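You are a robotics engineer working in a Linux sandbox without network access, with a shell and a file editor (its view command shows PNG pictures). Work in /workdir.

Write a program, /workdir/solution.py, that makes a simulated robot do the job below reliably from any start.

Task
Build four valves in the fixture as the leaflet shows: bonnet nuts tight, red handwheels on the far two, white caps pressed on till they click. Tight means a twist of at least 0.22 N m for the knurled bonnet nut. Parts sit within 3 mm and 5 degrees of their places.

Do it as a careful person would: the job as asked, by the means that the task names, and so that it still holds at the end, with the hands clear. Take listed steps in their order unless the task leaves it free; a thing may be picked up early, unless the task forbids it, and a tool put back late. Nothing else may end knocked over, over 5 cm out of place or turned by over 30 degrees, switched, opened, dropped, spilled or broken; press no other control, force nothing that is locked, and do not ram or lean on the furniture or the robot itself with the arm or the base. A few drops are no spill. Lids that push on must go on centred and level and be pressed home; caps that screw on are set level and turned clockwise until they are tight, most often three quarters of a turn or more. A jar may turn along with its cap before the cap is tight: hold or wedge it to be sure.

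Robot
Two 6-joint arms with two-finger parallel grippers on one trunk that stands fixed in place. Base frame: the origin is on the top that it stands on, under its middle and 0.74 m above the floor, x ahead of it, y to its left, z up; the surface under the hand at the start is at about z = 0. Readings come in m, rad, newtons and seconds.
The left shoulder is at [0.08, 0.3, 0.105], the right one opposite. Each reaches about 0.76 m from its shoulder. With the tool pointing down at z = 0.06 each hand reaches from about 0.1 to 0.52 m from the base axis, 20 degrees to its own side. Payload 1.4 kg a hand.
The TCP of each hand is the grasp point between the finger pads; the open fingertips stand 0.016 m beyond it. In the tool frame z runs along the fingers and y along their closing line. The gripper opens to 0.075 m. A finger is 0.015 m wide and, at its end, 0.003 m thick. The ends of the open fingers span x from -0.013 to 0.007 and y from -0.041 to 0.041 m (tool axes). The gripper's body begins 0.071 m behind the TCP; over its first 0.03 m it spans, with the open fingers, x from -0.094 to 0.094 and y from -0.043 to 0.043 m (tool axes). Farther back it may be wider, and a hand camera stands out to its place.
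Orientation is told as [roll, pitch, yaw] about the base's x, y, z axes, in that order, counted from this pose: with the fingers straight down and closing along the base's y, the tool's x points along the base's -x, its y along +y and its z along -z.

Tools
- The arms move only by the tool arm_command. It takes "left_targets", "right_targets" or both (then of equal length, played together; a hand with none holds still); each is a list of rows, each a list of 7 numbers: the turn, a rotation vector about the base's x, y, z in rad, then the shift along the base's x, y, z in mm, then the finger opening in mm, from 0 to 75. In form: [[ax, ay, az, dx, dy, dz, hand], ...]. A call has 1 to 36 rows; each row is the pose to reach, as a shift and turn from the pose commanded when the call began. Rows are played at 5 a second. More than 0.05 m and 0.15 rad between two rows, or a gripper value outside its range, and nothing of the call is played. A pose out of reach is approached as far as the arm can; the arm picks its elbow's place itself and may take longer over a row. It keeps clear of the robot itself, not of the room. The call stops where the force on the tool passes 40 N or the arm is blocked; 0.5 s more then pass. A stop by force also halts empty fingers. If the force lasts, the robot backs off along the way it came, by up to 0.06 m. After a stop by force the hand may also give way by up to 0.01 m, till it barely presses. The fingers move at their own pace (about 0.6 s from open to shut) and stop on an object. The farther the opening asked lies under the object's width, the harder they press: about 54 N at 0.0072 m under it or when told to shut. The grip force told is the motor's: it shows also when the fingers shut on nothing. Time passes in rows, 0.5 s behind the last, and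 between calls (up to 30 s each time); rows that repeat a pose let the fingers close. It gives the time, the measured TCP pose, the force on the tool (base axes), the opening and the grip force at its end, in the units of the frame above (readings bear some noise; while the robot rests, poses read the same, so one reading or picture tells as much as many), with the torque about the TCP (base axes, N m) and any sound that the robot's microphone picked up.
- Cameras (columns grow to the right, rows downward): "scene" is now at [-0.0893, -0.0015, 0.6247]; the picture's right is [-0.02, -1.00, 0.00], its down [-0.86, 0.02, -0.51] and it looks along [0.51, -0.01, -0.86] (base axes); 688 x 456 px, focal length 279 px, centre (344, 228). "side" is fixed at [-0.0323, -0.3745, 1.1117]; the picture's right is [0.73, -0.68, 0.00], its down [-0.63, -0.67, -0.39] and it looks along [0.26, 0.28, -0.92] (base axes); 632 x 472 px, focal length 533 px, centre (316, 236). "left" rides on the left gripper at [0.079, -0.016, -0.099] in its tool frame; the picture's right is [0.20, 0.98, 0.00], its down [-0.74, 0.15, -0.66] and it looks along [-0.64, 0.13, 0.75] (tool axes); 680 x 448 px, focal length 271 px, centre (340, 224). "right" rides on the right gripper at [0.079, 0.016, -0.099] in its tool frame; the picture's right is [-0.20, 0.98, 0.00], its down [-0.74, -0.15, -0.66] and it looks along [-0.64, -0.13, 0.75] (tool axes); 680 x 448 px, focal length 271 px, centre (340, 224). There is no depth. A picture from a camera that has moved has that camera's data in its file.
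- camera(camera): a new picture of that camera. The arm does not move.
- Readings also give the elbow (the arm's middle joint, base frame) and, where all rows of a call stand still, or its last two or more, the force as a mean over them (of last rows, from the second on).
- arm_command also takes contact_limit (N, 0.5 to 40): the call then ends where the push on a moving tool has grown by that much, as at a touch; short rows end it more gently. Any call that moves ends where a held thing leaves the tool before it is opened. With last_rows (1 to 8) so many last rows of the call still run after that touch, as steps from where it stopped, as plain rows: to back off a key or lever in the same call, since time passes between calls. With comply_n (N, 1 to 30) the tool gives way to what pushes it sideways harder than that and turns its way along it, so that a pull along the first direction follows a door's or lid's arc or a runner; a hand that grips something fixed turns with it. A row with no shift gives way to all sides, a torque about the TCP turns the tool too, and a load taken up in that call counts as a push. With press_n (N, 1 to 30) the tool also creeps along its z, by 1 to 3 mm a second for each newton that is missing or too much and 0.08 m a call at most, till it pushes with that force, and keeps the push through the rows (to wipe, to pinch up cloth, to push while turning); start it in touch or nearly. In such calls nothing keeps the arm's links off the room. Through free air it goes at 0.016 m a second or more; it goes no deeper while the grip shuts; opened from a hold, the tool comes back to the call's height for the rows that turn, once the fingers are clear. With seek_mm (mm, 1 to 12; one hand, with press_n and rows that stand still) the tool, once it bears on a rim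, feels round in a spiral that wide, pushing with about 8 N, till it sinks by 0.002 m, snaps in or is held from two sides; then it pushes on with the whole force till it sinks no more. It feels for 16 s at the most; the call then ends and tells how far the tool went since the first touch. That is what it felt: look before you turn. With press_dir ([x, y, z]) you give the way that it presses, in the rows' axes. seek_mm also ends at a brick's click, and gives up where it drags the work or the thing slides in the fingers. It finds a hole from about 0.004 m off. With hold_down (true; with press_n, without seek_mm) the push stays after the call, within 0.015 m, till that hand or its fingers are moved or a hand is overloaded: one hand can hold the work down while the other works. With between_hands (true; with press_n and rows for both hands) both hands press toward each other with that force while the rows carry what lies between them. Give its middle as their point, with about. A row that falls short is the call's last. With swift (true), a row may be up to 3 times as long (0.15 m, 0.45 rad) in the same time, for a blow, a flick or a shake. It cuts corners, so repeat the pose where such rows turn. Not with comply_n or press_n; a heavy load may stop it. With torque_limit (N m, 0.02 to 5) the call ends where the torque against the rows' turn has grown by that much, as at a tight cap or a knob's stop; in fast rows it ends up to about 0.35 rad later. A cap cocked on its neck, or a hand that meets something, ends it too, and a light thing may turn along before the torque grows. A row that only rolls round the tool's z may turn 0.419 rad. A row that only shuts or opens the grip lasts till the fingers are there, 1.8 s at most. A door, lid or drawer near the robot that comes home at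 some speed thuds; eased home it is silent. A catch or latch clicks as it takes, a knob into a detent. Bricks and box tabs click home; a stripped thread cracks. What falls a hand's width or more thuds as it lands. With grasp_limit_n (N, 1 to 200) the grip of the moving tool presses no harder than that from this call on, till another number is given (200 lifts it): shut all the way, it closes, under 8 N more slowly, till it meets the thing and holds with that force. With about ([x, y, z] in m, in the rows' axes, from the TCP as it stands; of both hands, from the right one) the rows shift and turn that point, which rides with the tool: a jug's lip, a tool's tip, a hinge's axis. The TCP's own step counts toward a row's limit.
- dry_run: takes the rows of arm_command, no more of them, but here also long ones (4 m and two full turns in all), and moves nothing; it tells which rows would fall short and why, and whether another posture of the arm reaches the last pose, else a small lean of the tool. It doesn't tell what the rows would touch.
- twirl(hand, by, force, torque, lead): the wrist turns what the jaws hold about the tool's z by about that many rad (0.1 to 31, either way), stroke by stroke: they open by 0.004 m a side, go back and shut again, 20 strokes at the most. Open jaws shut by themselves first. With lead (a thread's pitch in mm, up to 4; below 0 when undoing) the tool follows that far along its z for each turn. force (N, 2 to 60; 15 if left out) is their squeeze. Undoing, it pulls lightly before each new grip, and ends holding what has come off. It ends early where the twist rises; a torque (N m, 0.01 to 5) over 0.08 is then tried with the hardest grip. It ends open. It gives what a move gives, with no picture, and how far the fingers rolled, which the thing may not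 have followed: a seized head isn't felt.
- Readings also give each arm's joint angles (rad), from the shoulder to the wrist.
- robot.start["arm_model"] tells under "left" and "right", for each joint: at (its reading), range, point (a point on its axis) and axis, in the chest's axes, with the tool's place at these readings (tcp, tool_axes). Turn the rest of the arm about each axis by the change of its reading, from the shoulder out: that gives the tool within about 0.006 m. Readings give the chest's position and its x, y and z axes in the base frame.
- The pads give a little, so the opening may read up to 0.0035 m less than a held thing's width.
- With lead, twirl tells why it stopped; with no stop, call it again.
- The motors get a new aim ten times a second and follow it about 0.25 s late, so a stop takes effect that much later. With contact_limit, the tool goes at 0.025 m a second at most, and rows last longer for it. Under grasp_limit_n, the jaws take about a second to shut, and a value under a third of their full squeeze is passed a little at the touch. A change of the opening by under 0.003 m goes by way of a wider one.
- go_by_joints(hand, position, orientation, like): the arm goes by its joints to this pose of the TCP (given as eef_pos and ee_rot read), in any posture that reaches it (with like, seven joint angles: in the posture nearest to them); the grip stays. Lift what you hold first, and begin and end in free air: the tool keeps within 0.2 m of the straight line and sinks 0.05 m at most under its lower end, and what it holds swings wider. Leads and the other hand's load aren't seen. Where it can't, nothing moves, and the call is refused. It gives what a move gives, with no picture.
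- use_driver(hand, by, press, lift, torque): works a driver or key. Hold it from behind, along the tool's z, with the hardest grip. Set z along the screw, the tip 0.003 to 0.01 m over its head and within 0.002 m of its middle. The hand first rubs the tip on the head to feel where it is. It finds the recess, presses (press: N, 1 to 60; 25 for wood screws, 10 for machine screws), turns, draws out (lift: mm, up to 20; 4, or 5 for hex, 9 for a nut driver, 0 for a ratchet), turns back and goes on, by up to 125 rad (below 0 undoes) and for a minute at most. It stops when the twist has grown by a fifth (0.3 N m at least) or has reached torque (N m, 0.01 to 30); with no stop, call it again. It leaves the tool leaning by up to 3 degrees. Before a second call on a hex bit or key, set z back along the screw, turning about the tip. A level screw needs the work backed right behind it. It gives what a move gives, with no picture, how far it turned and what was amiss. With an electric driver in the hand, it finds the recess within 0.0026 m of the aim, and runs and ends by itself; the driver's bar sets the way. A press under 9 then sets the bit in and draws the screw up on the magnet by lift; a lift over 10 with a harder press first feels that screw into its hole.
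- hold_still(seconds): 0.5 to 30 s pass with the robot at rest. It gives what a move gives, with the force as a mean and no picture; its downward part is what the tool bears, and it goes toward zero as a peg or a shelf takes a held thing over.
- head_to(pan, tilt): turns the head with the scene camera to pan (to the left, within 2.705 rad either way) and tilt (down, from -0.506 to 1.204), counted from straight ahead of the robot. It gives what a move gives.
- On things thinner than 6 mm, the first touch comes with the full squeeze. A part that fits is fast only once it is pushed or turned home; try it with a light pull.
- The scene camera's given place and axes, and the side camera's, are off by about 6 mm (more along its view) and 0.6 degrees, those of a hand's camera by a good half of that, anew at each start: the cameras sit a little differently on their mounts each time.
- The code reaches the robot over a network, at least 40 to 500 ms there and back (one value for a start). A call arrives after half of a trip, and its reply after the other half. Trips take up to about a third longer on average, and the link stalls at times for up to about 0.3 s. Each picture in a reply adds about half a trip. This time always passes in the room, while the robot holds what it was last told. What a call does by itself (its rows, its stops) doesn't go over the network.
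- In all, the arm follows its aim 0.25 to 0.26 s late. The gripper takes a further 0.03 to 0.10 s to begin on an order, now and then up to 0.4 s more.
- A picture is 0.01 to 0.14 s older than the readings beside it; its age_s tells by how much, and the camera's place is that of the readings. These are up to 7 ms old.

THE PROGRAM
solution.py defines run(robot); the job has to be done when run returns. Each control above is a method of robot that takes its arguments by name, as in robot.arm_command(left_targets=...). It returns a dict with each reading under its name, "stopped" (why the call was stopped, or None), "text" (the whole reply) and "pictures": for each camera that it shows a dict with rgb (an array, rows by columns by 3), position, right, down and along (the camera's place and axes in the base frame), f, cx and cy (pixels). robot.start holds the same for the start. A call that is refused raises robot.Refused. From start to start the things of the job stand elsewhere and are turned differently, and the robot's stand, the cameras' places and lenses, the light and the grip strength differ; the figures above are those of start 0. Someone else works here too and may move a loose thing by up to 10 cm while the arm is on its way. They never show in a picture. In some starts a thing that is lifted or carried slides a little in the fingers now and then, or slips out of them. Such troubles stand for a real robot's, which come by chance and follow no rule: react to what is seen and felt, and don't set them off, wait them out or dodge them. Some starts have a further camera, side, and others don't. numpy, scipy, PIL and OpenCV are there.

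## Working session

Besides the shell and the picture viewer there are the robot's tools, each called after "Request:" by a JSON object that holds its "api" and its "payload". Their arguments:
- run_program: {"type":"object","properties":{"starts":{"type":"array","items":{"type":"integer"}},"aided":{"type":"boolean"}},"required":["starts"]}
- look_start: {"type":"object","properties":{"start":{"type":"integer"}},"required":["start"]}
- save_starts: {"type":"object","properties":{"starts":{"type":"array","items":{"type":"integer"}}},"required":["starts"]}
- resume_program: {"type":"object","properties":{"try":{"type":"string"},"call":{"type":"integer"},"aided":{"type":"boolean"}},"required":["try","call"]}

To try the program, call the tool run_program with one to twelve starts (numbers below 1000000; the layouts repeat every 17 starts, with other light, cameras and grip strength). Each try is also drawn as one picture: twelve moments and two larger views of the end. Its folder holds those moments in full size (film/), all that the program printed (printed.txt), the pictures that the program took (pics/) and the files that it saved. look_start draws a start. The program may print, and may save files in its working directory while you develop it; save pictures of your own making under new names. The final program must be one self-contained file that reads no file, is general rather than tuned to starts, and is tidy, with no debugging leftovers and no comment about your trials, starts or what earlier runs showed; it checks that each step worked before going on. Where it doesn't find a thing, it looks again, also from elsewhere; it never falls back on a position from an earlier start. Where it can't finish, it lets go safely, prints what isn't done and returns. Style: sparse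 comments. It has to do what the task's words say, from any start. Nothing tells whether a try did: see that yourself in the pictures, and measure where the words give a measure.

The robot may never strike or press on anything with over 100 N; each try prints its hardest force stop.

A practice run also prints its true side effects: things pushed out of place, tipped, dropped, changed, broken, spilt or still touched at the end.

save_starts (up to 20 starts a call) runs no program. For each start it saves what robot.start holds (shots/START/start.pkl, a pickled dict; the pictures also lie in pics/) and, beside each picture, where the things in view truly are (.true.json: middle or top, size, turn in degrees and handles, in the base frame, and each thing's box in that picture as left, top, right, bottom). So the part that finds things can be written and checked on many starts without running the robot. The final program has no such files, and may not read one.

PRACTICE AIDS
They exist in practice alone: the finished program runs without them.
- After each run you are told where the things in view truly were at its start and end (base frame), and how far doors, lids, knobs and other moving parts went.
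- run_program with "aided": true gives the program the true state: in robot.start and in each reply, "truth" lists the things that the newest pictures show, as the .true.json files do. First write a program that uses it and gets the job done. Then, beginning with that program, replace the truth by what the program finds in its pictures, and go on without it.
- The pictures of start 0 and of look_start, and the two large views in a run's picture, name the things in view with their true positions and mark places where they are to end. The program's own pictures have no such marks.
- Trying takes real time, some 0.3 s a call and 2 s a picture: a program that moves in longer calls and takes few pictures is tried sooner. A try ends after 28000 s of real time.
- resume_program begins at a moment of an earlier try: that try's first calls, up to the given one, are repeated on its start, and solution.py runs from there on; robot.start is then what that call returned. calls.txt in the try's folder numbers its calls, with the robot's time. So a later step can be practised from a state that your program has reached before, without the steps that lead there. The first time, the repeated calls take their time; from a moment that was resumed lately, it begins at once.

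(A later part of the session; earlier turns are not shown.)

```bash
cd /workdir; cat src/d_arm.py
```

```text
# ---------------------------------------------------------------- one arm

STIFFNESS = np.array([80, 80, 80, 10, 10, 10])
ERROR_MEAN = np.array([0, -0.015, 0] + [0] * 9)
ERROR_SPREAD = np.array([0.008, 0.01, 0.02, 0.015, 0.015, 0.008] + [0.01] * 3 + [0.06] * 3)


class Trouble(Exception):
    """A step went wrong and has to be tried afresh."""


class NoWay(Trouble):
    """The arm cannot get there, and has not moved."""


def sag(q):
    return np.sin(q @ np.array([[0, 0, 0], [1, 1, 0], [0, 1, 0], [0, 1, 0], [0, 0, 1], [0, 0, 0]])) @ \
        np.array([[0, 0.006, 0, 0, 0, 0], [0, 0, 0, -0.01, 0, 0], [0, 0, 0, 0, -0.008, 0]])


class Arm:
    """Poses are true ones, in the bench's frame. The arm's errors (base pose, joint zeros) are learnt from pictures
    of the fixture."""

    def __init__(self, robot, side):
        self.robot, self.side, self.outward = robot, side, 1 if side == "left" else -1
        self.bench = self.held = None
        self.clicked, self.barred = False, []
        self.read(robot.start)
        self.aim, self.opening = self.reading, min(self.width, 0.075)
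        self.mount = self.told_mount = inv(self.reading) @ View(robot.start["pictures"][side]).T
        self.sightings, self.drift = [], np.eye(4)
        self.use_errors(ERROR_MEAN)
        self.rest = np.array([1.65 * self.outward, 0.2, -0.15, -0.15, 0, 0])

    def read(self, reply):
        self.reply = reply
        for sound in re.findall("snap|click|pop", str(reply.get("heard"))):
            self.clicked = sound != "pop"
        self.reading = pose(Rotation.from_euler("xyz", reply[self.side + "_ee_rot"]).as_matrix() @ DOWN, reply[self.side + "_eef_pos"])
        self.q, self.width = inverse(self.side, self.reading), reply[self.side + "_gripper_width"]

    def use_errors(self, errors):
        self.errors, self.base = errors, moved(np.eye(4), errors[:6], BASES[self.side] * [1, 1, 0] + [0.25, 0, 0])

    def true_poses(self, postures):
        postures = np.asarray(postures)
        T, joints = chain(self.side, postures + self.errors[6:] + sag(postures))
        return self.drift @ self.base @ T, apply(self.drift @ self.base, joints)

    @property
    def T(self):
        return self.true_poses([self.q])[0][0]

    def joint_places(self, q):
        return self.true_poses([q])[1][0]

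    def foot(self):
        return apply(self.base, BASES[self.side]) * [1, 1, 0]

    def load_hulls(self):
        return [apply(self.T, hull) for hull in self.held.hulls()] if self.held else []

    def posture(self, T):
        q = inverse(self.side, inv(self.drift @ self.base) @ np.asarray(T)) - self.errors[6:]
        return q - sag(q - sag(q))

    def learn(self, camera):
        self.sightings.append((self.q, camera @ inv(self.mount)))
        postures, seen = (np.array(column) for column in zip(*self.sightings))

        def misfit(errors):
            self.use_errors(errors)
            T = self.true_poses(postures)[0]
            return np.r_[turn_of(T[:, :3, :3] @ seen[:, :3, :3].transpose(0, 2, 1)).ravel() / 0.004,
                         (T - seen)[:, :3, 3].ravel() / 0.001, (errors - ERROR_MEAN) / ERROR_SPREAD]

        self.drift = np.eye(4)
        self.use_errors(least_squares(misfit, self.errors, x_scale=ERROR_SPREAD, loss="soft_l1", f_scale=2, max_nfev=20).x)

    # ---- seeing

    def look(self):
        """A picture from the hand's camera, taken once the arm has come to rest."""
        for _ in range(4):
            view = View(self.robot.camera(camera=self.side)["pictures"][self.side])
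            reading = view.T @ inv(self.told_mount)
            if np.linalg.norm((reading - self.reading)[:3, 3]) < 0.0009:
                break
            self.reading, self.q = reading, inverse(self.side, reading)
        view.T = self.mount
        view.free = view.without(hand_hulls(self.width), 2)
        view.T = self.T @ self.mount
        return view

    def fit_mount(self):
        """Finds where the camera sits on the hand from the outline of the open fingers."""
        view = View(self.robot.camera(camera=self.side)["pictures"][self.side])
        view.T = np.eye(4)
        rows = open_finger_edges(self.width)
        shifts = grid(1, 0.2, np.diag([0.005, 0.005, 0.014]))
        start, _ = best_shift(view, lambda eye: rows, inv(self.mount), shifts, view.free)
        T, share, _ = fit_edges(view, lambda eye: rows, inv(self.mount), [0.004] * 3 + [0.002, 0.002, 0.005], view.free,
                                start, np.zeros(3))
        return share, inv(T)

    def sight_fixture(self, view, rough=False):
        """The camera's true pose as the fixture's blocks show it, or None."""
        hulls = [hull for thing in self.bench.mounted() + self.bench.loose for hull in thing.hulls()]
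        free = view.without(hulls + self.load_hulls())
        tries = [(np.zeros(3), 0.008)] * (not rough) + [(np.zeros(3), 0.04)] + [(0.06 * s * d, 0.04) for d in np.eye(3) for s in (1, -1)]
        best = (None, 0.5, 0)
        for lean, reach in tries:
            guess = moved(self.bench.fixture, np.r_[lean, 0, 0, 0], view.T[:3, 3])
            start, _ = best_shift(view, block_edges, guess, grid(reach, 0.002), free)
            fit = fit_edges(view, block_edges, self.bench.fixture, np.repeat([0.1, 0.03] if rough else [0.01, 0.003], 3), free,
                            start, self.T[:3, 3], (10, 8, 6) * rough + (4, 3, 2, 1.5, 1.5))
            if fit[1] > best[1] and fit[2] > 35:
                best = fit
            if best[1] > 0.68:
                break
        return None if best[0] is None else self.bench.fixture @ inv(best[0]) @ view.T

    def look_at_fixture(self):
        """A picture whose pose, like the arm's from now on, is set right by the fixture if it shows."""
        view = self.look()
        camera = self.sight_fixture(view)
        dbg("sight", None if camera is None else (apply(camera @ inv(view.T), self.T[:3, 3]) - self.T[:3, 3]) * 1000)  # DEV
        if camera is not None:
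            self.drift, view.T = camera @ inv(view.T) @ self.drift, camera
        return view

    # ---- moving

    def rows(self, path):
        turns, shifts = turn_of(path[:, :3, :3] @ self.aim[:3, :3].T), path[:, :3, 3] - self.aim[:3, 3]
        return np.c_[turns, shifts * 1000, np.full(len(path), self.opening * 1000)]

    def rehearse(self, postures):
        """How many of the postures the robot would get through, as it keeps clear of itself."""
        rows = self.rows(chain(self.side, postures)[0])
        for last, row in zip(rows, rows[1:]):
            axis = unit(row[:3])
            row[:3] += 2 * np.pi * axis * np.round((last - row)[:3] @ axis / (2 * np.pi))
        short = re.search(r"short: row (\d+)", self.robot.dry_run(**{self.side + "_targets": rows.tolist()})["text"])
        return int(short[1]) - 1 if short else len(rows)

    def play(self, postures, opening=None, **options):
        """Sends one row per posture; tells whether all of them ran."""
        self.opening = self.opening if opening is None else min(opening, 0.075)
        path, last = [], self.aim
        for T in chain(self.side, np.asarray(postures))[0]:
            steps = max(np.linalg.norm(T[:3, 3] - last[:3, 3]) / 0.048, np.linalg.norm(turn_of(T[:3, :3] @ last[:3, :3].T)) / 0.145)
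            path += between(last, T, int(steps) + 1)
            last = T
        for k in range(0, len(path), 36):
            rows = self.rows(np.array(path[k:k + 36])).tolist()
            self.read(self.robot.arm_command(**{self.side + "_targets": rows}, **options))
            stopped = self.reply["stopped"] or "out of reach" in self.reply["text"]
            self.aim = self.reading if stopped else path[k:k + 36][-1]
            if self.held and (self.width < 0.002 or "left the tool" in str(stopped)):
                kind, self.held = self.held.kind, None
                raise Trouble(f"the {kind} slipped out of the fingers")
            if stopped:
                return False
        return True

    def aimed(self):
        return self.true_poses([inverse(self.side, self.aim)])[0][0]

    def follow(self, path, opening=None, **options):
        postures = self.posture(path)
        if slack(postures).min() < -0.01:
            raise Trouble("the way is out of reach")
        return self.play(postures, opening, **options)

    def line(self, T, step=0.01, opening=None, **options):
        start = self.aimed()
        return self.follow(between(start, T, int(np.linalg.norm(T[:3, 3] - start[:3, 3]) / step) + 1), opening, **options)

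    def grip(self, opening, **options):
        return self.play([inverse(self.side, self.aim)], opening, **options)

    def settle(self, T, tolerance, point=(0, 0, 0), tries=6):
        """Nudges the command until a point of the tool is where the pose has it, for the joints stick and give."""
        for k in range(tries):
            miss = apply(T, point) - apply(self.T, point)
            if np.linalg.norm(miss * [1, 1, 0.6]) < tolerance:
                return True
            self.follow([pose(p=miss * 0.85) @ self.aimed()])
        return False

    def room(self, postures, width, ignore=()):
        """For each posture the hand's distance from things and from the table, and the arm's from the rest of the robot."""
        T, joints = self.true_poses(postures)
        balls = hand_balls(width, self.mount[:, 3])
        if self.held and not ignore:
            balls = np.vstack([np.pad(apply(self.held.T, self.held.shape.points[::5]), ((0, 0), (0, 1))), balls])
        points, radii = np.einsum("nij,bj->nbi", T[:, :3, :3], balls[:, :3]) + T[:, None, :3, 3], balls[:, 3]
        nearest = self.bench.distance(points, ignore) - radii
        column, upper_arm = arm_rods(joints[:, None])[:2]
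        rods = [rod for arm in self.bench.arms if arm is not self for rod in arm_rods(arm.joint_places(arm.rest))]
        rods += [self.bench.post(), column]
        for a, b, radius in rods + [upper_arm]:
            nearest = np.minimum(nearest, 3 * (rod_distance(points, a, b) - radius - radii))
        limb = np.hstack([points[:, :-2], np.linspace(joints[:, 2], joints[:, 3], 5, axis=1)])
        apart = [(rod_distance(limb, a, b) - radius - np.r_[radii[:-2], [0.06] * 5]).min(1) for a, b, radius in rods]
        return nearest.min(1), (points[..., 2] - radii).min(1), np.min(apart, 0)

    def raised(self, q, height, leeway=0.12):
        """A posture near q with the hand at that height: the tool leans, and draws in, as far as needed."""
        T = self.true_poses([q])[0][0]
        if T[2, 3] >= height:
            return q
        outward, across = rot_z(q[0]).T[:2]
        tries = np.array(sorted(itertools.product(np.arange(0, 0.7, 0.03), np.arange(0, leeway + 0.001, 0.015)),
                                key=lambda t: t[0] + 14 * t[1]))
        postures = self.posture(poses(turn(-tries[:, :1] * across) @ T[:3, :3], [*T[:2, 3], height] - tries[:, 1:] * outward))
        good = slack(postures) > 0.015
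        return postures[good.argmax()] if good.any() else q

    def ways(self, start, goal):
        for height in (0.09, 0.12, 0.15, 0.18, 0.21)[bool(self.held):]:
            a, b = self.raised(start, height), self.raised(goal, height)
            yield [start, a, b, goal]
        for shoulder in (0.1, 0.45):
            c, d = (np.array([q[0], shoulder, -0.15 - shoulder, -0.1, 0, q[5]]) for q in (a, b))
            yield from ([start, a, (c + d) / 2, b, goal], [start, a, c, d, b, goal], [start, a, c * 0.7, d * 0.7, b, goal])
        low = [self.raised(q, 0.09) for q in (start, goal)]
        for k, change in enumerate(np.random.default_rng(0).normal(0, [0.3, 0.2, 0.2, 0.1, 0.1, 0.7], (60, 2, 6))):
            yield [start, low[0], *np.clip([a, b] + change * (1 + k % 3) / 2, LOW + 0.05, HIGH - 0.05), low[1], goal]

    def clear_ways(self, goal, width):
        """Ways over and around things to a posture, in fine steps: those with room to spare, then the narrow ones."""
        narrow = []
        for way in self.ways(inverse(self.side, self.aim), goal):
            fine = np.vstack([np.linspace(p, q, 2 + int(np.abs(p - q).max() / 0.03)) for p, q in zip(way, way[1:])])
            room = (np.transpose(self.room(fine, width)) * [1, 1, 0.6]).min(1)
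            T = chain(self.side, fine)[0]
            ends = [room[k] + 0.25 * np.linalg.norm(T[:, :3, 3] - T[k, :3, 3], axis=1) - 0.004 for k in (0, -1)]
            spare = (room - np.minimum(np.minimum(*ends), 0.018)).min()
            if spare >= 0:
                yield fine
            elif room.min() > min(room[0] - 0.002, room[-1] - 0.002, 0.005):
                narrow.append((spare, fine))
        yield from (fine for _, fine in sorted(narrow, key=lambda way: -way[0]))

    def paced(self, fine):
        T = chain(self.side, fine)[0]
        shifts = np.linalg.norm(np.diff(T[:, :3, 3], axis=0), axis=1)
        turns = np.linalg.norm(turn_of(T[1:, :3, :3] @ T[:-1, :3, :3].transpose(0, 2, 1)), axis=1)
        rows = np.r_[0, np.cumsum(np.max([shifts / 0.04, turns / 0.14, np.abs(np.diff(fine, axis=0)).max(1) / 0.2], 0) + 1e-9)]
        ticks = np.r_[np.arange(0.5, rows[-1] - 1.3, 1), np.maximum(rows[-1] - [1.0, 0.45, 0.12, 0], 0)]
        return np.transpose([np.interp(ticks, rows, angles) for angles in fine.T])

    def travel(self, goal, opening=None, then=None):
        """Goes to a posture, provided that the arm can also go on from there to the next one."""
        onward = np.linspace(goal, goal if then is None else then, 4)
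        for fine in itertools.islice(self.clear_ways(goal, max(self.width, opening or 0)), 10):
            way = self.paced(fine)
            trial = np.vstack([way[::1 + len(way) // 32], onward])
            count = self.rehearse(trial) if self.room(trial, self.width)[2].min() < 0.085 else len(trial)
            if count == len(trial):
                if not self.play(way, opening):
                    raise Trouble("the arm was stopped on its way")
                return
            if count >= len(trial) - 6:
                break
        self.barred.append(onward[-1])
        raise NoWay("no clear way")

    def hover(self, tool, height, opening=None, leeway=0.12):
        """Goes to a height over a tool pose."""
        low = self.posture(tool)
        if slack(low) < 0:
            raise NoWay("the place is out of reach")
        self.travel(self.raised(low, height, leeway), opening, low)

    def rise(self, height):
        goal = self.true_poses([self.raised(self.posture(self.aimed()), self.T[2, 3] + height)])[0][0]
        if not (self.line(goal, 0.012) or self.line(goal, 0.006)):
            raise Trouble("the hand is caught")

    def yielding(self, force, point):
        """How far the joints give under a force at a point of the tool."""
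        T = self.true_poses(self.q + np.eye(7, 6) * 1e-5)[0]
        places = T[:, :3, :3] @ point + T[:, :3, 3]
        return (places[:6] - places[6]) @ force / 1e-5 / STIFFNESS

    def parked(self):
        return np.abs(self.q - self.rest).max() < 0.1

    def park(self):
        if not self.parked():
            self.travel(self.rest)
```

```bash
cd /workdir; cat src/f_plan.py src/h_main.py
```

```text
# ---------------------------------------------------------------- choosing grasps and moves

PAD, FINGERTIP = np.array([-0.002, 0, 0.008]), np.array([0, 0, 0.016])
YAWS = turn(np.radians(np.arange(0, 360, 15))[:, None] * UP)
LEANS = turn(np.radians(np.arange(-42, 61, 6))[:, None] * [0, -1, 0])
SEATS = {"body": 0.0266, "spindle": 0.0433, "nut": 0.063, "red wheel": 0.0832, "blue wheel": 0.0832, "cap": 0.096}
ENTRIES = {"body": 0.013, "spindle": 0.0215, "nut": 0.010, "red wheel": 0.024, "blue wheel": 0.024, "cap": 0.011}
TIP = SEATS["spindle"] + SHAPES["spindle"].top


def seat_of(bench, kind, nest):
    return bench.fixture @ pose(p=[*NESTS[nest], SEATS[kind]])


def span(thing):
    return thing.shape.width + 0.018


def grip_point(thing):
    if abs(thing.T[2, 2]) > 0.9 and thing.shape.top < 0.02:
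        return thing.middle + UP * (thing.shape.grip - thing.shape.top / 2)
    point = apply(thing.T, UP * (thing.shape.grip - 0.005 * (not thing.upright)))
    return np.r_[point[:2], max(point[2], 0.013)]


def hold_costs(arm, tools, width, rise, ignore):
    """What speaks against each tool pose; infinite where it, or the way up from it, is blocked or out of reach."""
    low, high = arm.posture(tools), arm.posture(lifted(tools, rise))
    reach, costs = np.minimum(slack(low), slack(high)), np.full(len(tools), np.inf)
    good = (reach > 0.025) & (np.abs(tools[:, 2, 1]) < 0.3)
    for q in arm.barred:
        good &= np.abs((low - q) * [2, 2, 2, 1, 1, 0.5]).max(1) > 0.15
    if good.any():
        room, height, apart = np.minimum(arm.room(low[good], width, ignore), arm.room(high[good], width, ignore))
        cost = ((tools[good, 2, 0] + 0.19) / 0.25) ** 2 + low[good, 5] ** 2 / 8 + 0.04 / reach[good]
        cost += 0.015 / np.maximum(room, 1e-4) + (np.maximum(0.065 - apart, 0) / 0.01) ** 2
        costs[good] = np.where((room > 0.002) & (height > 0) & (apart > 0.01), cost, np.inf)
    return costs


def grasps(arm, thing):
    """Ways to take a loose part, cheapest first: costs, and tool poses in the part's frame."""
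    flat = abs(thing.T[2, 2]) > 0.9
    yaws = rot_z(heading(thing.T[:, 0 if flat else 2])) @ (YAWS if flat else YAWS[::12])
    R = (yaws[:, None] @ LEANS @ DOWN).reshape(-1, 3, 3)
    tools = poses(R, grip_point(thing) - R @ PAD)
    costs = hold_costs(arm, tools, span(thing), 0.012, [thing]) + 0.1 * (1 - R[:, :, 1] @ arm.T[:3, 1])
    costs += (R[:, :, 1] @ thing.T[:3, 2] / 0.1) ** 2
    order = np.argsort(costs)[:np.isfinite(costs).sum()]
    if thing.kind != "body":
        order = order[np.sort(np.unique(np.round(thing.T[:3, 2] @ R[order], 1), axis=0, return_index=True)[1])]
    return costs[order], inv(thing.T) @ tools[order]


def best_move(arm, thing, holds, target, nest=None):
    """The cheapest of the holds that brings the part to the target: cost, hold, and the part's final pose."""
    costs, grips = holds
    if not len(costs):
        return np.inf, None, None
    ends = target @ poses(YAWS[:1] if thing.kind == "body" else YAWS, (0, 0, 0))
    tools = (ends @ grips[:, None]).reshape(-1, 4, 4)
    if nest is None:
        total = hold_costs(arm, tools, span(thing), 0.012, [thing])
    else:
        total = 2 * hold_costs(arm, tools, span(thing) - 0.006, ENTRIES[thing.kind] + 0.005, [thing] + arm.bench.built[nest])
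        total[np.abs(tools[:, 2, 0] + 0.2) > 0.27] = np.inf
    total += np.repeat(costs, len(ends))
    k = total.argmin()
    return total[k], grips[k // len(ends)], ends[k % len(ends)]


def resting_places(arm, thing, nest):
    """Free poses on the table, with their costs, from which the arm nearest to the nest takes a part on easily."""
    bench, goal = arm.bench, seat_of(arm.bench, thing.kind, nest)
    taker = min(BASES.values(), key=lambda base: gap(base, goal[:3, 3]))
    spots = grid(0.3, 0.02) + [0.3, 0, 0.01]
    spots = spots[np.abs(spots[:, 0] - 0.3) < 0.19]
    room = bench.distance(spots, [thing]) - thing.shape.radius
    costs = sum(((gap(spots, base) - 0.3) / 0.12) ** 2 for base in (taker, BASES[arm.side])) + 0.08 / np.maximum(room, 1e-4)
    costs[(room < 0.015) | (gap(spots, taker) > 0.46)] = np.inf
    for _ in range(5):
        spot, cost = spots[costs.argmin()], costs.min()
        costs[gap(spots, spot) < 0.05] = np.inf
        easiest = heading(spot - taker) - heading(goal[:3, 3] - taker) + heading(goal[:, 0])
        turns = [(abs(yaw), rot_z(easiest + yaw)) for yaw in (np.arange(-3, 4) * 0.8 if thing.kind == "body" else [0])]
        if not thing.upright:
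            side = rot_y(np.pi / 2) if thing.T[2, 2] < -0.9 else rot_z(-heading(thing.T[:, 2])) @ thing.T[:3, :3]
            turns += [(30, rot_z(heading(spot - taker) + yaw) @ side) for yaw in (1.9, -1.9)]
        if np.isfinite(cost):
            yield from ((cost + extra, thing.shape.resting(R, spot)) for extra, R in turns)


def plan_with(arm, thing, holds, nests):
    """Moves (cost, hold, final pose, nest): into each nest that the arm can serve, else to a better place on the table."""
    moves = [(*best_move(arm, thing, holds, seat_of(arm.bench, thing.kind, nest), nest), nest) for nest in nests]
    return sorted((move for move in moves if np.isfinite(move[0])), key=lambda move: move[0]) or relay(arm, thing, holds, nests[0])


def relay(arm, thing, holds, nest):
    moves = []
    for extra, target in resting_places(arm, thing, nest) if len(holds[0]) else ():
        cost, grip, end = best_move(arm, thing, holds, target)
        if np.isfinite(cost):
            moves.append((20 + cost + extra + 10 * gap(BASES[arm.side], arm.bench.fixture[:3, 3]), grip, end, None))
    return sorted(moves, key=lambda move: move[0])[:1]


def best_push(arm, thing):
    """A push with shut fingers that gets a part out of a cramped place: cost, first and last tool pose."""
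    R = (YAWS[::2, None, None] @ LEANS[1::3, None] @ turn(np.outer([-0.28, 0, 0.28], [1, 0, 0])) @ DOWN).reshape(-1, 3, 3)
    centre, pushes = apply(thing.T, UP * min(thing.shape.grip, 0.02)) * [1, 1, 0] + 0.007 * UP, [(np.inf, None, None)]
    for way in YAWS[::2, :, 0]:
        track = centre + np.outer([0.02, 0.04, 0.06], way)
        if arm.bench.distance(track, [thing]).min() > thing.shape.radius:
            back = ((apply(thing.T, thing.shape.points) - centre) @ way).min() - 0.014
            ends = [poses(R, centre + way * (back + length) - R @ FINGERTIP) for length in (0, 0.07)]
            costs = sum(hold_costs(arm, tools, 0.0, 0.03, [thing]) for tools in ends)
            costs += ((gap([*BASES.values(), POST[0]], track[-1]).min() - 0.3) / 0.025) ** 2
            pushes.append((costs.min(), *(tools[costs.argmin()] for tools in ends)))
    return min(pushes, key=lambda push: push[0])


def choose(bench, kind, nests):
    """The arm and the part to go for next: one that goes straight into few nests comes first."""
    things = [thing for thing in bench.loose if thing.kind == kind and thing.failures < 6]
    things.sort(key=lambda thing: thing.failures / 4 - thing.merit)
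    options = []
    for thing in things[:len(nests) + 2]:
        plans = [(plan_with(arm, thing, grasps(arm, thing), nests), arm) for arm in bench.arms]
        served = {move[3] for moves, _ in plans for move in moves} - {None}
        doubt = 15 * thing.failures + 40 * (things.index(thing) >= len(nests))
        options += [(moves[0][0] + 3 * len(served) + doubt + arm.parked(), arm, thing) for moves, arm in plans if moves]
    options = options or [(best_push(arm, thing)[0], arm, thing) for thing in things[:len(nests)] for arm in bench.arms]
    return min([(np.inf, None, None)] + options, key=lambda option: option[0])[1:]


# ---------------------------------------------------------------- the job

STEPS = [(0, "body", range(4)), (1, "spindle", range(4)), (2, "nut", range(4)), (3, "red wheel", (0, 1)),
         (3, "blue wheel", (2, 3)), (4, "cap", range(4))]
NEST_NAMES = ["far left", "far right", "near left", "near right"]


def seated(arm, nest, height=None):
    """Draws the hand back and looks whether the top part of a nest sits in its place."""
    thing = arm.bench.built[nest][-1]
    for rise in (0.05, 0.015, 0.015):
        arm.rise(rise)
        thing.T, thing.merit = fit_mounted(arm, arm.look_at_fixture(), thing.kind, nest, (0.0007, 0.003), height)
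        if thing.merit > 0.4 and abs(thing.T[2, 3] - (height or SEATS[thing.kind])) < 0.003:
            return True
    return False


def mount(arm, end, nest):
    arm.clicked = False
    insert(arm, end, nest)
    if arm.held.kind == "cap":
        press_home(arm)
    thing = release(arm)
    thing.T, thing.fast = seat_of(arm.bench, thing.kind, nest), thing.kind != "nut"
    arm.bench.built[nest].append(thing)
    if not seated(arm, nest):
        arm.bench.loose.append(arm.bench.built[nest].pop())
        raise Trouble(f"the {thing.kind} does not sit right")
    thing.failures = 0


def fetch(arm, thing, nests):
    """Takes a loose part into a nest, or a stage nearer to one."""
    def plan():
        moves = plan_with(arm, thing, grasps(arm, thing), nests)
        return (tool_on(thing, moves[0][1]), *moves[0][2:]) if moves else (None,)

    if plan()[0] is None:
        dbg("PUSH")  # DEV
        thing.failures += 0.7
        return push_free(arm, thing)
    tool, end, nest = approach(arm, thing, plan)
    dbg("plan", nest, end[:3, 3] * 1000, "lean", -tool[2, 0], "tilt", tilt_of(end))  # DEV
    pick(arm, thing, tool)
    if nest is None:
        thing.failures += 0.7
        return set_down(arm, end)
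    return mount(arm, end, nest)


def fasten(arm, nut, nests):
    screw_down(arm, nests[0])
    if not seated(arm, nests[0], TIGHT_NUT):
        nut.fast = False
        raise Trouble("the nut has not gone down")


def recover(arm):
    """Lifts the hand clear after a trouble, puts down what it holds and looks at the place again."""
    for _ in range(8):
        try:
            place = arm.T[:3, 3]
            arm.play([arm.q], None if arm.held else arm.width + 0.012 * (arm.opening < 0.005))
            with contextlib.suppress(Trouble):
                arm.rise(max(0.135 - place[2], 0.01) if place[2] > 0.06 else 0.05)
            if not arm.held:
                return look_near(arm, place)
            moves = relay(arm, Thing(arm.held.kind, arm.T @ arm.held.T), (np.zeros(1), inv(arm.held.T)[None]), 0)
            return set_down(arm, moves[0][2] if moves else arm.held.origin)
        except Trouble as trouble:
            dbg("TROUBLE in recover", trouble)  # DEV
            print(f"{arm.side} arm: {trouble}")
    raise Trouble(f"the {arm.side} arm cannot free itself")


def search(bench, attempt):
    """Looks for parts with the head, then with each hand, from other places at each attempt."""
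    for arm in bench.arms:
        arm.park()
    if attempt % 3 == 0:
        look_round(bench.arms[0].robot, bench)
    else:
        for arm in bench.arms:
            sweep(arm, *{1: (0.0, -1.3), 2: (0.6, 1.3), 4: (0.6, -1.3), 5: (0.3, 0.0)}[attempt])


def do_step(bench, level, kind, nests):
    searches = 0
    for arm in bench.arms:
        arm.barred.clear()
    for _ in range(40):
        checkpoint(bench)  # DEV
        for arm in bench.arms:
            arm.drift = np.eye(4)
        todo = [nest for nest in nests if not all(thing.fast for thing in bench.built[nest])]
        if todo:
            arm = max(bench.arms, key=lambda arm: len(stroke_turns(arm, todo[0])) - 5 * arm.parked())
            work, thing = fasten, bench.built[todo[0]][-1]
        else:
            todo = [nest for nest in nests if len(bench.built[nest]) <= level]
            if not todo:
                return
            work, (arm, thing) = fetch, choose(bench, kind, todo)
        if (thing.failures if thing else searches) >= 6:
            break
        try:
            dbg(work.__name__.upper(), *((arm.side, kind, thing.middle * 1000) if thing else ("SEARCH", kind, [t.middle.round(3) for t in bench.loose if t.kind == kind])))  # DEV
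            if thing:
                take_turn(arm)
                work(arm, thing, todo)
            else:
                searches += 1
                search(bench, searches - 1)
        except Trouble as trouble:
            dbg("TROUBLE", trouble)  # DEV
            print(f"{trouble}; trying again")
            if thing:
                thing.failures += 1
            for arm in bench.arms:
                if not arm.parked():
                    recover(arm)
    raise Trouble(f"not every {kind} could be found and fitted")


def report(bench):
    for level, kind, nests in STEPS:
        missing = [NEST_NAMES[nest] for nest in nests if not bench or sum(thing.fast for thing in bench.built[nest]) <= level]
        print(f"{kind}: " + ("NOT DONE at " + ", ".join(missing) if missing else "done"))


def run(robot):
    arms, bench = [Arm(robot, side) for side in BASES], None
    try:
        bench = open_bench(robot, arms)
        look_round(robot, bench)
        for arm in arms:
            calibrate(arm)
            sweep(arm)
        for step in STEPS:
            do_step(bench, *step)
    except (Trouble, robot.Refused) as trouble:
        dbg("GIVING UP", trouble)  # DEV
        print(f"giving up: {trouble}")
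    for arm in arms if bench else ():
        with contextlib.suppress(Trouble, robot.Refused):
            if arm.held:
                recover(arm)
            arm.park()
    report(bench)
```

```bash
cd /workdir; cat src/g_job.py; cat lib/dbg.py
```

```text
# ---------------------------------------------------------------- handling parts

HOVER, PITCH, TIGHT_NUT, TWIST = 0.095, 0.0015, 0.0567, 0.4


def take_turn(arm):
    for other in arm.bench.arms:
        if other is not arm:
            other.park()


def tool_on(thing, grip):
    R = thing.T[:3, :3] @ grip[:3, :3]
    return pose(R, grip_point(thing) - R @ PAD)


def confirm(arm, thing):
    """Looks whether a loose part is still there, and notes where exactly."""
    kind, place, view = thing.kind, thing.middle, arm.look()
    seen = arm.bench.note(view, place)
    if thing not in seen and thing in arm.bench.loose:
        T, share = sharpen(view, thing.shape, thing.T, view.free, 0.005)
        if share > 0.6:
            thing.T, seen = T, [thing]
    dbg("hover", kind, thing in seen, thing.kind, place * 1000, (thing.middle - place) * 1000, thing.merit, tilt_of(thing.T))  # DEV
    snap(view, seen, "hover")  # DEV
    return thing in seen and thing.kind == kind


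def approach(arm, thing, plan):
    """Brings the hand over a loose part until its camera confirms it. The plan gives a tool pose and what else was
    chosen; its latest result is handed on."""
    looks = 0
    for _ in range(25):
        tool, *rest = plan()
        if tool is None:
            break
        before = arm.T
        with contextlib.suppress(NoWay):
            arm.hover(tool, max(HOVER, thing.middle[2] + 0.05), span(thing))
            if looks > 2 or (looks and gap(arm.T[:3, 3], before[:3, 3]) < 0.025):
                return tool, *rest
            looks += 1
            if not confirm(arm, thing):
                thing.merit, thing.failures = thing.merit - 0.3, thing.failures + 1
                raise Trouble("the part is not where it was seen")
    raise NoWay(f"no way to get at the {thing.kind}")


def push_free(arm, thing):
    first, last = approach(arm, thing, lambda: best_push(arm, thing)[1:])
    arm.grip(0.002)
    arm.line(lifted(first, 0.008))
    arm.settle(first, 0.002, FINGERTIP, 3)
    arm.line(pose(p=(last - first)[:3, 3]) @ arm.aimed(), 0.005)
    thing.T, thing.merit = pose(p=0.8 * (last - first)[:3, 3]) @ thing.T, 0.0
    arm.rise(0.07)
    look_near(arm, thing.middle)


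def pick(arm, thing, tool):
    R = tool[:3, :3]
    arm.line(lifted(tool, 0.012), 0.015)
    view = arm.look()
    T, share = sharpen(view, thing.shape, thing.T, view.free)
    dbg("close look", (T - thing.T)[:3, 3] * 1000, T[2, 3] * 1000, share)  # DEV
    snap(view, [Thing(thing.kind, T)], "close")  # DEV
    if share < 0.35:
        raise Trouble(f"the {thing.kind} is not between the fingers")
    thing.T, turned_over = T, T[:3, 2] @ thing.T[:3, 2] < 0
    if turned_over:
        raise Trouble(f"the {thing.kind} lies the other way round")
    tool = pose(R, grip_point(thing) - R @ PAD)
    arm.line(pose(p=tool[:3, 3] - arm.T[:3, 3]) @ arm.aimed())
    arm.settle(tool, 0.0015, PAD, 3)
    arm.grip(0)
    dbg("grip", arm.width * 1000, (arm.T - tool)[:3, 3] * 1000, arm.q)  # DEV
    if not -0.0055 < arm.width - thing.shape.width < 0.003:
        raise Trouble(f"the fingers did not close on the {thing.kind}")
    view = arm.look()
    across, axis, point = arm.T[:3, 1], thing.T[:3, 2], grip_point(thing)
    centred = moved(thing.T, np.r_[np.cross(across, axis) * (across @ axis), -across * apply(inv(arm.T), point)[1]], point)
    T, share = sharpen(view, thing.shape, centred, view.free, 0.0015, 0.0007)
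    T = T if share > 0.4 and T[:3, 2] @ centred[:3, 2] > 0 else centred
    dbg("held", (T - centred)[:3, 3] * 1000, T[2, 3] * 1000, tilt_of(T), share)  # DEV
    snap(view, [Thing(thing.kind, T)], "held")  # DEV
    arm.bench.loose.remove(thing)
    thing.origin, thing.T, arm.held = T, inv(arm.T) @ T, thing
    arm.rise(0.03)


def check_hold(arm, view):
    """Follows the held part if it has slid in the fingers. A cap shows too little of itself to tell a swing."""
    thing, T, axes = arm.held, arm.T @ arm.held.T, arm.T[:3, :3]
    firm = refit(view, thing.shape, T, [0.005, 0.01, 0.01, 0.0005, 0.0004, 0.0005], view.free, axes)
    swings, spread = ((0,), 0.01) if thing.kind == "cap" else ((0, -0.12, 0.12, -0.25, 0.25), 0.06)
    slid = max((refit(view, thing.shape, moved(T, np.r_[swing * axes[:, 1], 0, 0, 0], apply(arm.T, PAD)),
                      [0.01, spread, 0.03, 0.002, 0.0004, 0.004], view.free, axes) for swing in swings), key=lambda fit: fit[1])
    T, share, _ = slid if slid[1] > max(0.55, firm[1] + 0.2) else firm
    dbg("hold", firm[1], slid[1], "SLID" * (T is slid[0]), (inv(arm.T) @ T - thing.T)[:3, 3] * 1000, turn_of((inv(arm.T) @ T @ inv(thing.T))[:3, :3]))  # DEV
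    snap(view, [Thing(thing.kind, T)] + arm.bench.mounted(), "hold")  # DEV
    thing.T = inv(arm.T) @ T
    return share


def holding(arm, end):
    """The tool pose that gives the held part this pose."""
    return end @ inv(arm.held.T)


def release(arm):
    thing, arm.held = arm.held, None
    thing.T = arm.T @ thing.T
    arm.play([arm.q], thing.shape.width + 0.012)
    return thing


def set_down(arm, end):
    thing = arm.held
    arm.hover(holding(arm, end), HOVER)
    view, middle = arm.look(), apply(end, thing.shape.middle)
    check_hold(arm, view)
    arm.bench.note(view, middle)
    if arm.bench.distance(middle[None])[0] < thing.shape.radius + 0.005:
        raise NoWay("the place is taken")
    tool = holding(arm, end)
    arm.line(lifted(tool, 0.006), 0.012)
    sink(arm, tool[2, 3] - 0.006, 0.005)
    arm.bench.loose.append(release(arm))
    thing.T, thing.eye = thing.shape.resting(end[:3, :3], thing.middle), thing.middle + UP
    arm.rise(0.045)


def sink(arm, level, push):
    """Lowers the tool to a level, or until it stands still with the command leading it by the push."""
    lag = np.clip(arm.T[2, 3] - arm.aimed()[2, 3], -0.012, 0.002)
    for _ in range(12):
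        height = arm.T[2, 3]
        arm.line(lifted(arm.aimed(), height - lag - push - arm.aimed()[2, 3]), 0.004)
        dbg("sink", (arm.T[2, 3] - level) * 1000, (arm.T - arm.aimed())[:3, 3] * 1000, arm.reply[arm.side + "_ft_force"])  # DEV
        if not level < arm.T[2, 3] < height - 0.0012:
            return


def fit_mounted(arm, view, kind, nest, play, height=None):
    """The pose of a part in a nest, with the share of its edges that fit; play is its spread sideways and up."""
    seat = lifted(seat_of(arm.bench, kind, nest), (height or SEATS[kind]) - SEATS[kind])
    before = [thing for stack in arm.bench.built for thing in stack
              if gap(thing.middle, view.T[:3, 3]) < gap(seat[:3, 3], view.T[:3, 3]) - 0.02]
    hulls = [hull for thing in before for hull in thing.hulls()]
    free = view.without(hulls + arm.load_hulls(), 2)

    def edges(eye):
        rows = SHAPES[kind].edges(eye)
        for thing in arm.bench.built[nest]:
            if thing.kind != kind:
                T = inv(thing.T) @ seat
                rows = rows[~thing.shape.hides(apply(T, rows[:, :3]), apply(T, eye))]
        return rows

    spread = np.array([0.005, 0.005, 0.02, play[0], play[0], play[1]])
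    start, _ = best_shift(view, edges, seat, grid(1.5, 0.5, np.diag(spread[3:])), free)
    T, share, count = fit_edges(view, edges, seat, spread, free, start, reaches=(3, 2, 1.5, 1.5))
    dbg("mounted", kind, nest, (T - seat)[:3, 3] * 1000, tilt_of(T), share, count)  # DEV
    snap(view, [Thing(kind, T)], "mounted")  # DEV
    return T, share * min(1, count / 20)


def align(arm, tool, foot, tolerance):
    """Nudges the held part's foot to where the tool pose has it; the height matters less."""
    for _ in range(4):
        miss = apply(tool, foot) - apply(arm.T, foot)
        if np.linalg.norm(miss * [1, 1, 0.2]) < tolerance:
            return
        arm.follow([pose(p=0.85 * miss) @ arm.aimed()])


def insert(arm, end, nest):
    """Lowers the held part into or onto its seat. Where it meets a rim instead, it tries the likeliest place left."""
    thing, entry = arm.held, ENTRIES[arm.held.kind]
    over = max(entry, TIP - SEATS["nut"] if thing.kind == "nut" else 0)
    arm.hover(holding(arm, end), holding(arm, end)[2, 3] + over + 0.014, leeway=0)
    view = arm.look_at_fixture()
    if check_hold(arm, view) < 0.25:
        raise Trouble(f"the {thing.kind} has turned in the fingers")
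    for below in arm.bench.built[nest][1::2] or arm.bench.built[nest]:
        guide, share = fit_mounted(arm, view, below.kind, nest, (0.001, 0.0002))
        if share > 0.45:
            end = pose(end[:3, :3], [*apply(guide, UP * below.shape.grip)[:2], end[2, 3]])
            break
    if over > entry:
        high = arm.true_poses([arm.raised(arm.posture(holding(arm, end)), holding(arm, end)[2, 3] + over - 0.008, 0)])[0][0]
        arm.line(high)
        align(arm, high, thing.T[:3, 3], 0.0015)
    tool, foot = holding(arm, end), thing.T[:3, 3]
    arm.line(pose(p=(arm.aimed() - arm.T)[:3, 3] * [1, 1, 0]) @ lifted(tool, entry + 0.004), 0.006)
    offsets = grid(0.005, 0.00025)
    chance = (1 + (gap(offsets, (0, 0)) / 0.0015) ** 2) ** -2
    for k in range(20):
        aim = offsets[cv2.GaussianBlur(chance.reshape(41, 41), (0, 0), 2).argmax()]
        align(arm, pose(p=aim) @ lifted(tool, entry + 0.003), foot, 0.0007)
        dbg("aligned", k, aim * 1000, (apply(arm.T, foot) - end[:3, 3]) * 1000)  # DEV
        above = arm.aimed()
        sink(arm, tool[2, 3] - 0.008, 0.008)
        place = apply(arm.T, foot) - end[:3, 3]
        dbg("sunk", place * 1000)  # DEV
        if place[2] < (0.008 if thing.kind == "body" else 0.005):
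            return
        chance *= 1 - 0.9 * np.exp(-(gap(offsets, place) / 0.001) ** 4)
        arm.line(lifted(above, 0.001), 0.005)
    raise Trouble(f"the {thing.kind} does not go into its seat")


def press_home(arm):
    """Pushes the held cap straight down, harder each time, until it clicks."""
    foot, start = arm.held.T[:3, 3], inverse(arm.side, arm.aim)
    place = apply(arm.T, foot)
    for force in (3, 6, 10, 14, 18):
        if not arm.clicked and gap(apply(arm.T, foot), place) < 0.003:
            arm.play([start + arm.yielding(-UP * force * share, foot) for share in (0.8, 1)])
            dbg("press", force, (apply(arm.T, foot) - place) * 1000, arm.clicked)  # DEV
    if not arm.clicked:
        raise Trouble("the cap does not click")


def stroke_turns(arm, nest):
    """Tool orientations of the longest clockwise stroke about a nest's axis."""
    centre, best = seat_of(arm.bench, "nut", nest)[:3, 3] + UP * 0.006, []
    yaws = turn((heading(centre - BASES[arm.side]) - np.arange(-16, 17) * 0.14)[:, None] * UP)
    for lean in (0.1, 0.05, 0.15, 0, 0.2, 0.25, 0.3, 0.35, 0.4, 0.45, 0.5):
        R = yaws @ rot_y(-lean) @ DOWN
        good = np.isfinite(hold_costs(arm, poses(R, centre - R @ PAD), 0.05, 0.008, arm.bench.built[nest]))
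        for run in np.split(np.arange(len(R)), np.flatnonzero(~good)):
            best = R[run[1:]] if len(run) - 1 > 1.1 * len(best) else best
    return best


def twist(arm):
    return arm.reply[arm.side + "_torque"][2]


def regrip(arm, stroke, index, lags):
    """Swings the open fingers round a nut to one pose of the stroke and shuts them there."""
    here = (stroke[:, :3, 1] @ arm.T[:3, 1]).argmax()
    way = np.linspace(here, index, abs(here - index) + 1).astype(int)
    arm.follow(pose(p=-np.mean(lags, 0)) @ stroke[way], 0.05)
    lags.append((arm.T - arm.aimed())[:3, 3])
    arm.settle(stroke[index], 0.0013, PAD, 2)
    arm.grip(0)
    if abs(arm.width - SHAPES["nut"].width) > 0.004:
        raise Trouble("the fingers did not close on the nut")


def tighten(arm, centre, idle):
    """Turns the gripped nut on slowly; tells whether the twist, less that of free turning, reached its mark."""
    start = lifted(arm.aimed(), -0.008)
    for angle in np.arange(1, 11) * 0.05:
        arm.follow([moved(start, np.r_[0, 0, -angle, 0, 0, 0], centre)] * 2)
        dbg("tighten", angle, twist(arm), idle, (apply(arm.T, PAD) - centre) * 1000, arm.q[5])  # DEV
        if twist(arm) - idle > TWIST:
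            return True
    return False


def screw_down(arm, nest):
    """Turns a nut stroke by stroke until the twist rises, then takes a fresh grip and tightens it."""
    nut, R = arm.bench.built[nest][-1], stroke_turns(arm, nest)
    if len(R) < 6:
        raise Trouble("no room to turn the nut")
    centre, middle = nut.T[:3, 3] + UP * 0.0095, len(R) // 2 - 2
    start = pose(R[middle], centre - R[middle] @ PAD)
    arm.hover(start, TIP + 0.02, 0.05, 0)
    arm.look_at_fixture()
    arm.line(start)
    lags, idle, turned, free = [(arm.T - arm.aimed())[:3, 3]], [], 0.0, True
    if nut.failures:
        # It may have started cocked: back it off first.
        stroke = poses(R, centre - R @ PAD)
        regrip(arm, stroke, len(R) - 1, lags)
        arm.follow(pose(p=-np.mean(lags, 0)) @ stroke[::-1])
        arm.play([arm.q], 0.05)
    while not nut.fast:
        if turned > 60:
            raise Trouble("the nut does not get tight")
        stroke = poses(R, centre - R @ PAD)
        regrip(arm, stroke, 0 if free else middle, lags)
        start = arm.T
        if free:
            free = arm.follow(pose(p=-np.mean(lags, 0) - UP * 0.005) @ stroke, torque_limit=0.15)
            idle += [twist(arm)] * free
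        else:
            nut.fast, free = tighten(arm, centre, np.median(idle or [0.2])), True
        angle = (heading(start[:, 1]) - heading(arm.T[:, 1]) + 0.5) % (2 * np.pi) - 0.5
        nut.T[2, 3] = max(TIGHT_NUT, nut.T[2, 3] - angle * PITCH / 2 / np.pi)
        turned, centre = turned + max(angle, 1), nut.T[:3, 3] + UP * 0.0095
        dbg("stroke", len(R), turned, free, arm.width * 1000, (apply(arm.T, PAD) - centre) * 1000, twist(arm))  # DEV
        arm.play([arm.q], 0.05)
import pickle,time,sys,os,traceback
import numpy as np, cv2
np.set_printoptions(precision=3,suppress=True,linewidth=170)
S={'log':None}
def fmt(a):
    if isinstance(a,(float,np.floating)): return f'{a:.2f}'
    if isinstance(a,(list,tuple)) and a and isinstance(a[0],float): a=np.array(a)
    if isinstance(a,np.ndarray): return '['+' '.join(f'{x:.2f}' if abs(a).max()<3.2 else f'{x:.1f}' for x in a.ravel())+']'
    return str(a)
def dbg(*a):
    line=' '.join(fmt(x) for x in a)
    if S['log'] is None:
        if S.get('echo'): print(line)
        return
    with open('trace.txt','a') as f: f.write(f"{S['log'].n} {line}\n")
def snap(view,things,tag):
    if S['log'] is None: return
    with open('snaps.pkl','ab') as f: pickle.dump((S['log'].n,tag,view.T,[(t.kind,t.T) for t in things]),f)
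def checkpoint(bench):
    if S['log'] is None: return
    with open('states.pkl','ab') as f: pickle.dump((S['log'].n,pickle.dumps(bench)),f)
class Log:
    def __init__(s,robot,n=0):
        s._r=robot; s.start=robot.start; s.Refused=robot.Refused; s.n=n; S['log']=s
        s._f=open('log.pkl','wb')
        for k in range(n): pickle.dump(None,s._f)
        pickle.dump(('start',{},robot.start),s._f)
    def __getattr__(s,name):
        if name.startswith('__'): raise AttributeError(name)
        def call(**kw):
            s.n+=1
            if s.n>S.get('cap',1250): raise Done('call cap')
            o=getattr(s._r,name)(**kw)
            extra=[l for l in o['text'].split('\n') if not l.startswith(('left_','right_','chest','head','clock','stops so','left joints','right joints','taken'))]
            if extra: dbg('   >>',name,extra)
            pickle.dump((name,kw,{**o,'pictures':{c:{**p,'rgb':cv2.imencode('.png',np.ascontiguousarray(p['rgb']))[1]} for c,p in o.get('pictures',{}).items()}}),s._f); s._f.flush()
            return o
        return call
    def __reduce__(s): return (type(None),())
def records(path):
    out=[]
    with open(path,'rb') as f:
        while True:
            try: out.append(pickle.load(f))
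            except (EOFError,pickle.UnpicklingError): return out
class Pic(dict):
    def __getitem__(s,k):
        v=dict.__getitem__(s,k)
        return cv2.imdecode(v,1) if k=='rgb' and v.ndim<3 else v
def load(run):
    L=records(f'/workdir/runs/{run}/log.pkl')
    for r in L:
        if r: r[2]['pictures']={c:Pic(p) for c,p in r[2].get('pictures',{}).items()}
    return L
def state(run,n,robot=None):
    b=pickle.loads([s for k,s in records(f'/workdir/runs/{run}/states.pkl') if k<=n][-1])
    for a in b.arms: a.robot=robot
    return b
class Done(Exception): pass
class Replay:
    class Refused(Exception): pass
    def __init__(s,L,n=0): s.L=L; s.n=n; s.start=next(r for r in L if r)[2]
    def __getattr__(s,name):
        if name.startswith('__'): raise AttributeError(name)
        def call(**kw):
            s.n+=1
            if s.n>=len(s.L) or s.L[s.n][0]!=name: raise Done(f'{s.n} {name}')
            return s.L[s.n][2]
        return call
    def __reduce__(s): return (type(None),())
def guarded(f):
    def run(robot):
        try: f(robot)
        except Exception as e:
            dbg(traceback.format_exc()); print('EXC',repr(e))
    return run
def truth_near(reply,p,r=0.035):
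    return [(t['name'].split()[-1],t['centre'][:2],t['foot_top_z'],t['yaw'],t['tilt']) for t in reply.get('truth') or [] if np.hypot(t['centre'][0]-p[0],t['centre'][1]-p[1])<r]
```

```bash
cd /workdir; for s in 0 1 2 3 4 5 7 9 10 11 12 16; do echo "== $s"; grep -E "SLID|TROUBLE|GIVING UP|PUSH|SEARCH" runs/015_start$s/trace.txt | cut -c1-130 | head -30; done
```

```text
== 0
82 TROUBLE the body slipped out of the fingers
148 TROUBLE the body is not between the fingers
176 FETCH SEARCH body []
185 TROUBLE the part is not where it was seen
193 TROUBLE the part is not where it was seen
593 TROUBLE the nut does not go into its seat
811 TROUBLE no way to get at the red wheel
838 PUSH
== 1
== 2
== 3
139 TROUBLE the part is not where it was seen
237 TROUBLE the fingers did not close on the spindle
252 TROUBLE the fingers did not close on the spindle
265 TROUBLE the fingers did not close on the spindle
278 TROUBLE the fingers did not close on the spindle
291 TROUBLE the fingers did not close on the spindle
304 TROUBLE the fingers did not close on the spindle
310 FETCH SEARCH spindle [array([0.137, 0.178, 0.014])]
320 TROUBLE the part is not where it was seen
328 PUSH
331 TROUBLE the part is not where it was seen
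341 TROUBLE the part is not where it was seen
348 FETCH SEARCH spindle [array([0.133, 0.179, 0.016]), array([0.119, 0.193, 0.011])]
379 FETCH SEARCH spindle [array([0.137, 0.178, 0.014]), array([0.119, 0.193, 0.011])]
411 TROUBLE the part is not where it was seen
419 TROUBLE the part is not where it was seen
427 TROUBLE the part is not where it was seen
433 FETCH SEARCH spindle [array([0.137, 0.178, 0.014]), array([0.122, 0.189, 0.011]), array([ 0.553, -0.43 ,  0.015])]
440 FETCH SEARCH spindle [array([0.137, 0.178, 0.014]), array([0.122, 0.189, 0.011]), array([ 0.553, -0.43 ,  0.015])]
470 FETCH SEARCH spindle [array([0.137, 0.178, 0.014]), array([0.122, 0.189, 0.011]), array([ 0.553, -0.43 ,  0.015])]
498 GIVING UP not every spindle could be found and fitted
== 4
108 TROUBLE the body slipped out of the fingers
127 TROUBLE the body slipped out of the fingers
140 TROUBLE the body is not between the fingers
202 TROUBLE the part is not where it was seen
212 TROUBLE the part is not where it was seen
221 TROUBLE no way to get at the body
227 FETCH SEARCH body [array([0.099, 0.447, 0.028])]
234 FETCH SEARCH body [array([0.099, 0.447, 0.028])]
264 FETCH SEARCH body [array([0.086, 0.443, 0.026])]
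294 FETCH SEARCH body [array([0.086, 0.443, 0.026])]
300 FETCH SEARCH body [array([0.086, 0.443, 0.026])]
330 FETCH SEARCH body [array([0.086, 0.443, 0.026])]
360 GIVING UP not every body could be found and fitted
== 5
728 TROUBLE the cap does not sit right
758 TROUBLE the cap does not click
763 hold 0.26 0.60 SLID [4.2 -0.0 8.9] [0.00 0.00 -0.00]
770 TROUBLE the part is not where it was seen
781 TROUBLE the part is not where it was seen
810 TROUBLE no way to get at the cap
813 TROUBLE the part is not where it was seen
822 TROUBLE the part is not where it was seen
830 TROUBLE the part is not where it was seen
838 TROUBLE the part is not where it was seen
848 TROUBLE the part is not where it was seen
858 TROUBLE the part is not where it was seen
867 TROUBLE the part is not where it was seen
877 TROUBLE no way to get at the cap
885 TROUBLE the part is not where it was seen
892 PUSH
898 TROUBLE no way to get at the cap
898 PUSH
913 TROUBLE no way to get at the cap
916 TROUBLE the part is not where it was seen
930 TROUBLE the cap is not between the fingers
938 TROUBLE the part is not where it was seen
946 FETCH SEARCH cap [array([0.115, 0.253, 0.007]), array([ 0.148, -0.387,  0.007]), array([0.144, 0.026, 0.007]), array([0.145, 0
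953 FETCH SEARCH cap [array([0.115, 0.253, 0.007]), array([ 0.148, -0.387,  0.007]), array([0.144, 0.026, 0.007]), array([0.145, 0
986 TROUBLE the part is not where it was seen
992 FETCH SEARCH cap [array([0.118, 0.252, 0.007]), array([ 0.148, -0.387,  0.007]), array([0.144, 0.026, 0.007]), array([0.145, 0
1023 FETCH SEARCH cap [array([0.118, 0.252, 0.007]), array([ 0.148, -0.387,  0.007]), array([0.144, 0.026, 0.007]), array([0.145, 
1029 FETCH SEARCH cap [array([0.118, 0.252, 0.007]), array([ 0.148, -0.387,  0.007]), array([0.144, 0.026, 0.007]), array([0.145, 
1059 FETCH SEARCH cap [array([0.118, 0.252, 0.007]), array([ 0.148, -0.387,  0.007]), array([0.144, 0.026, 0.007]), array([0.145, 
1088 GIVING UP not every cap could be found and fitted
== 7
== 9
464 TROUBLE the nut does not go into its seat
694 TROUBLE the nut is not between the fingers
== 10
151 TROUBLE the body slipped out of the fingers
160 TROUBLE no way to get at the body
167 PUSH
179 TROUBLE the arm was stopped on its way
190 TROUBLE no way to get at the body
197 PUSH
370 PUSH
394 TROUBLE the fingers did not close on the spindle
410 TROUBLE the fingers did not close on the spindle
426 TROUBLE the fingers did not close on the spindle
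442 TROUBLE the fingers did not close on the spindle
458 TROUBLE the fingers did not close on the spindle
474 TROUBLE the fingers did not close on the spindle
481 FETCH SEARCH spindle [array([ 0.098, -0.141,  0.014])]
488 FETCH SEARCH spindle [array([ 0.098, -0.141,  0.014])]
518 FETCH SEARCH spindle [array([ 0.1  , -0.138,  0.013])]
548 FETCH SEARCH spindle [array([ 0.1  , -0.138,  0.013])]
554 FETCH SEARCH spindle [array([ 0.1  , -0.138,  0.013])]
584 FETCH SEARCH spindle [array([ 0.1  , -0.138,  0.013])]
614 GIVING UP not every spindle could be found and fitted
== 11
511 FETCH SEARCH nut []
518 FETCH SEARCH nut []
549 FETCH SEARCH nut []
593 TROUBLE the way is out of reach
== 12
275 TROUBLE the spindle has turned in the fingers
320 TROUBLE the nut slipped out of the fingers
331 TROUBLE the nut lies the other way round
686 TROUBLE the part is not where it was seen
700 TROUBLE the nut lies the other way round
713 TROUBLE the nut lies the other way round
724 TROUBLE no way to get at the nut
737 TROUBLE the nut lies the other way round
750 TROUBLE the nut lies the other way round
758 TROUBLE the part is not where it was seen
772 TROUBLE the nut lies the other way round
780 TROUBLE the part is not where it was seen
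786 FETCH SEARCH nut [array([ 0.162, -0.099,  0.018]), array([ 0.133, -0.103,  0.012])]
793 FETCH SEARCH nut [array([ 0.162, -0.099,  0.018]), array([ 0.133, -0.103,  0.012])]
822 FETCH SEARCH nut [array([ 0.162, -0.099,  0.018]), array([ 0.133, -0.103,  0.01 ])]
852 FETCH SEARCH nut [array([ 0.162, -0.099,  0.018]), array([ 0.133, -0.103,  0.01 ])]
858 FETCH SEARCH nut [array([ 0.162, -0.099,  0.018]), array([ 0.133, -0.103,  0.01 ])]
888 FETCH SEARCH nut [array([ 0.162, -0.099,  0.018]), array([ 0.133, -0.103,  0.01 ])]
918 GIVING UP not every nut could be found and fitted
== 16
365 TROUBLE the nut does not go into its seat
878 hold 0.19 0.96 SLID [3.6 -0.1 1.3] [0.00 -0.00 -0.00]
```

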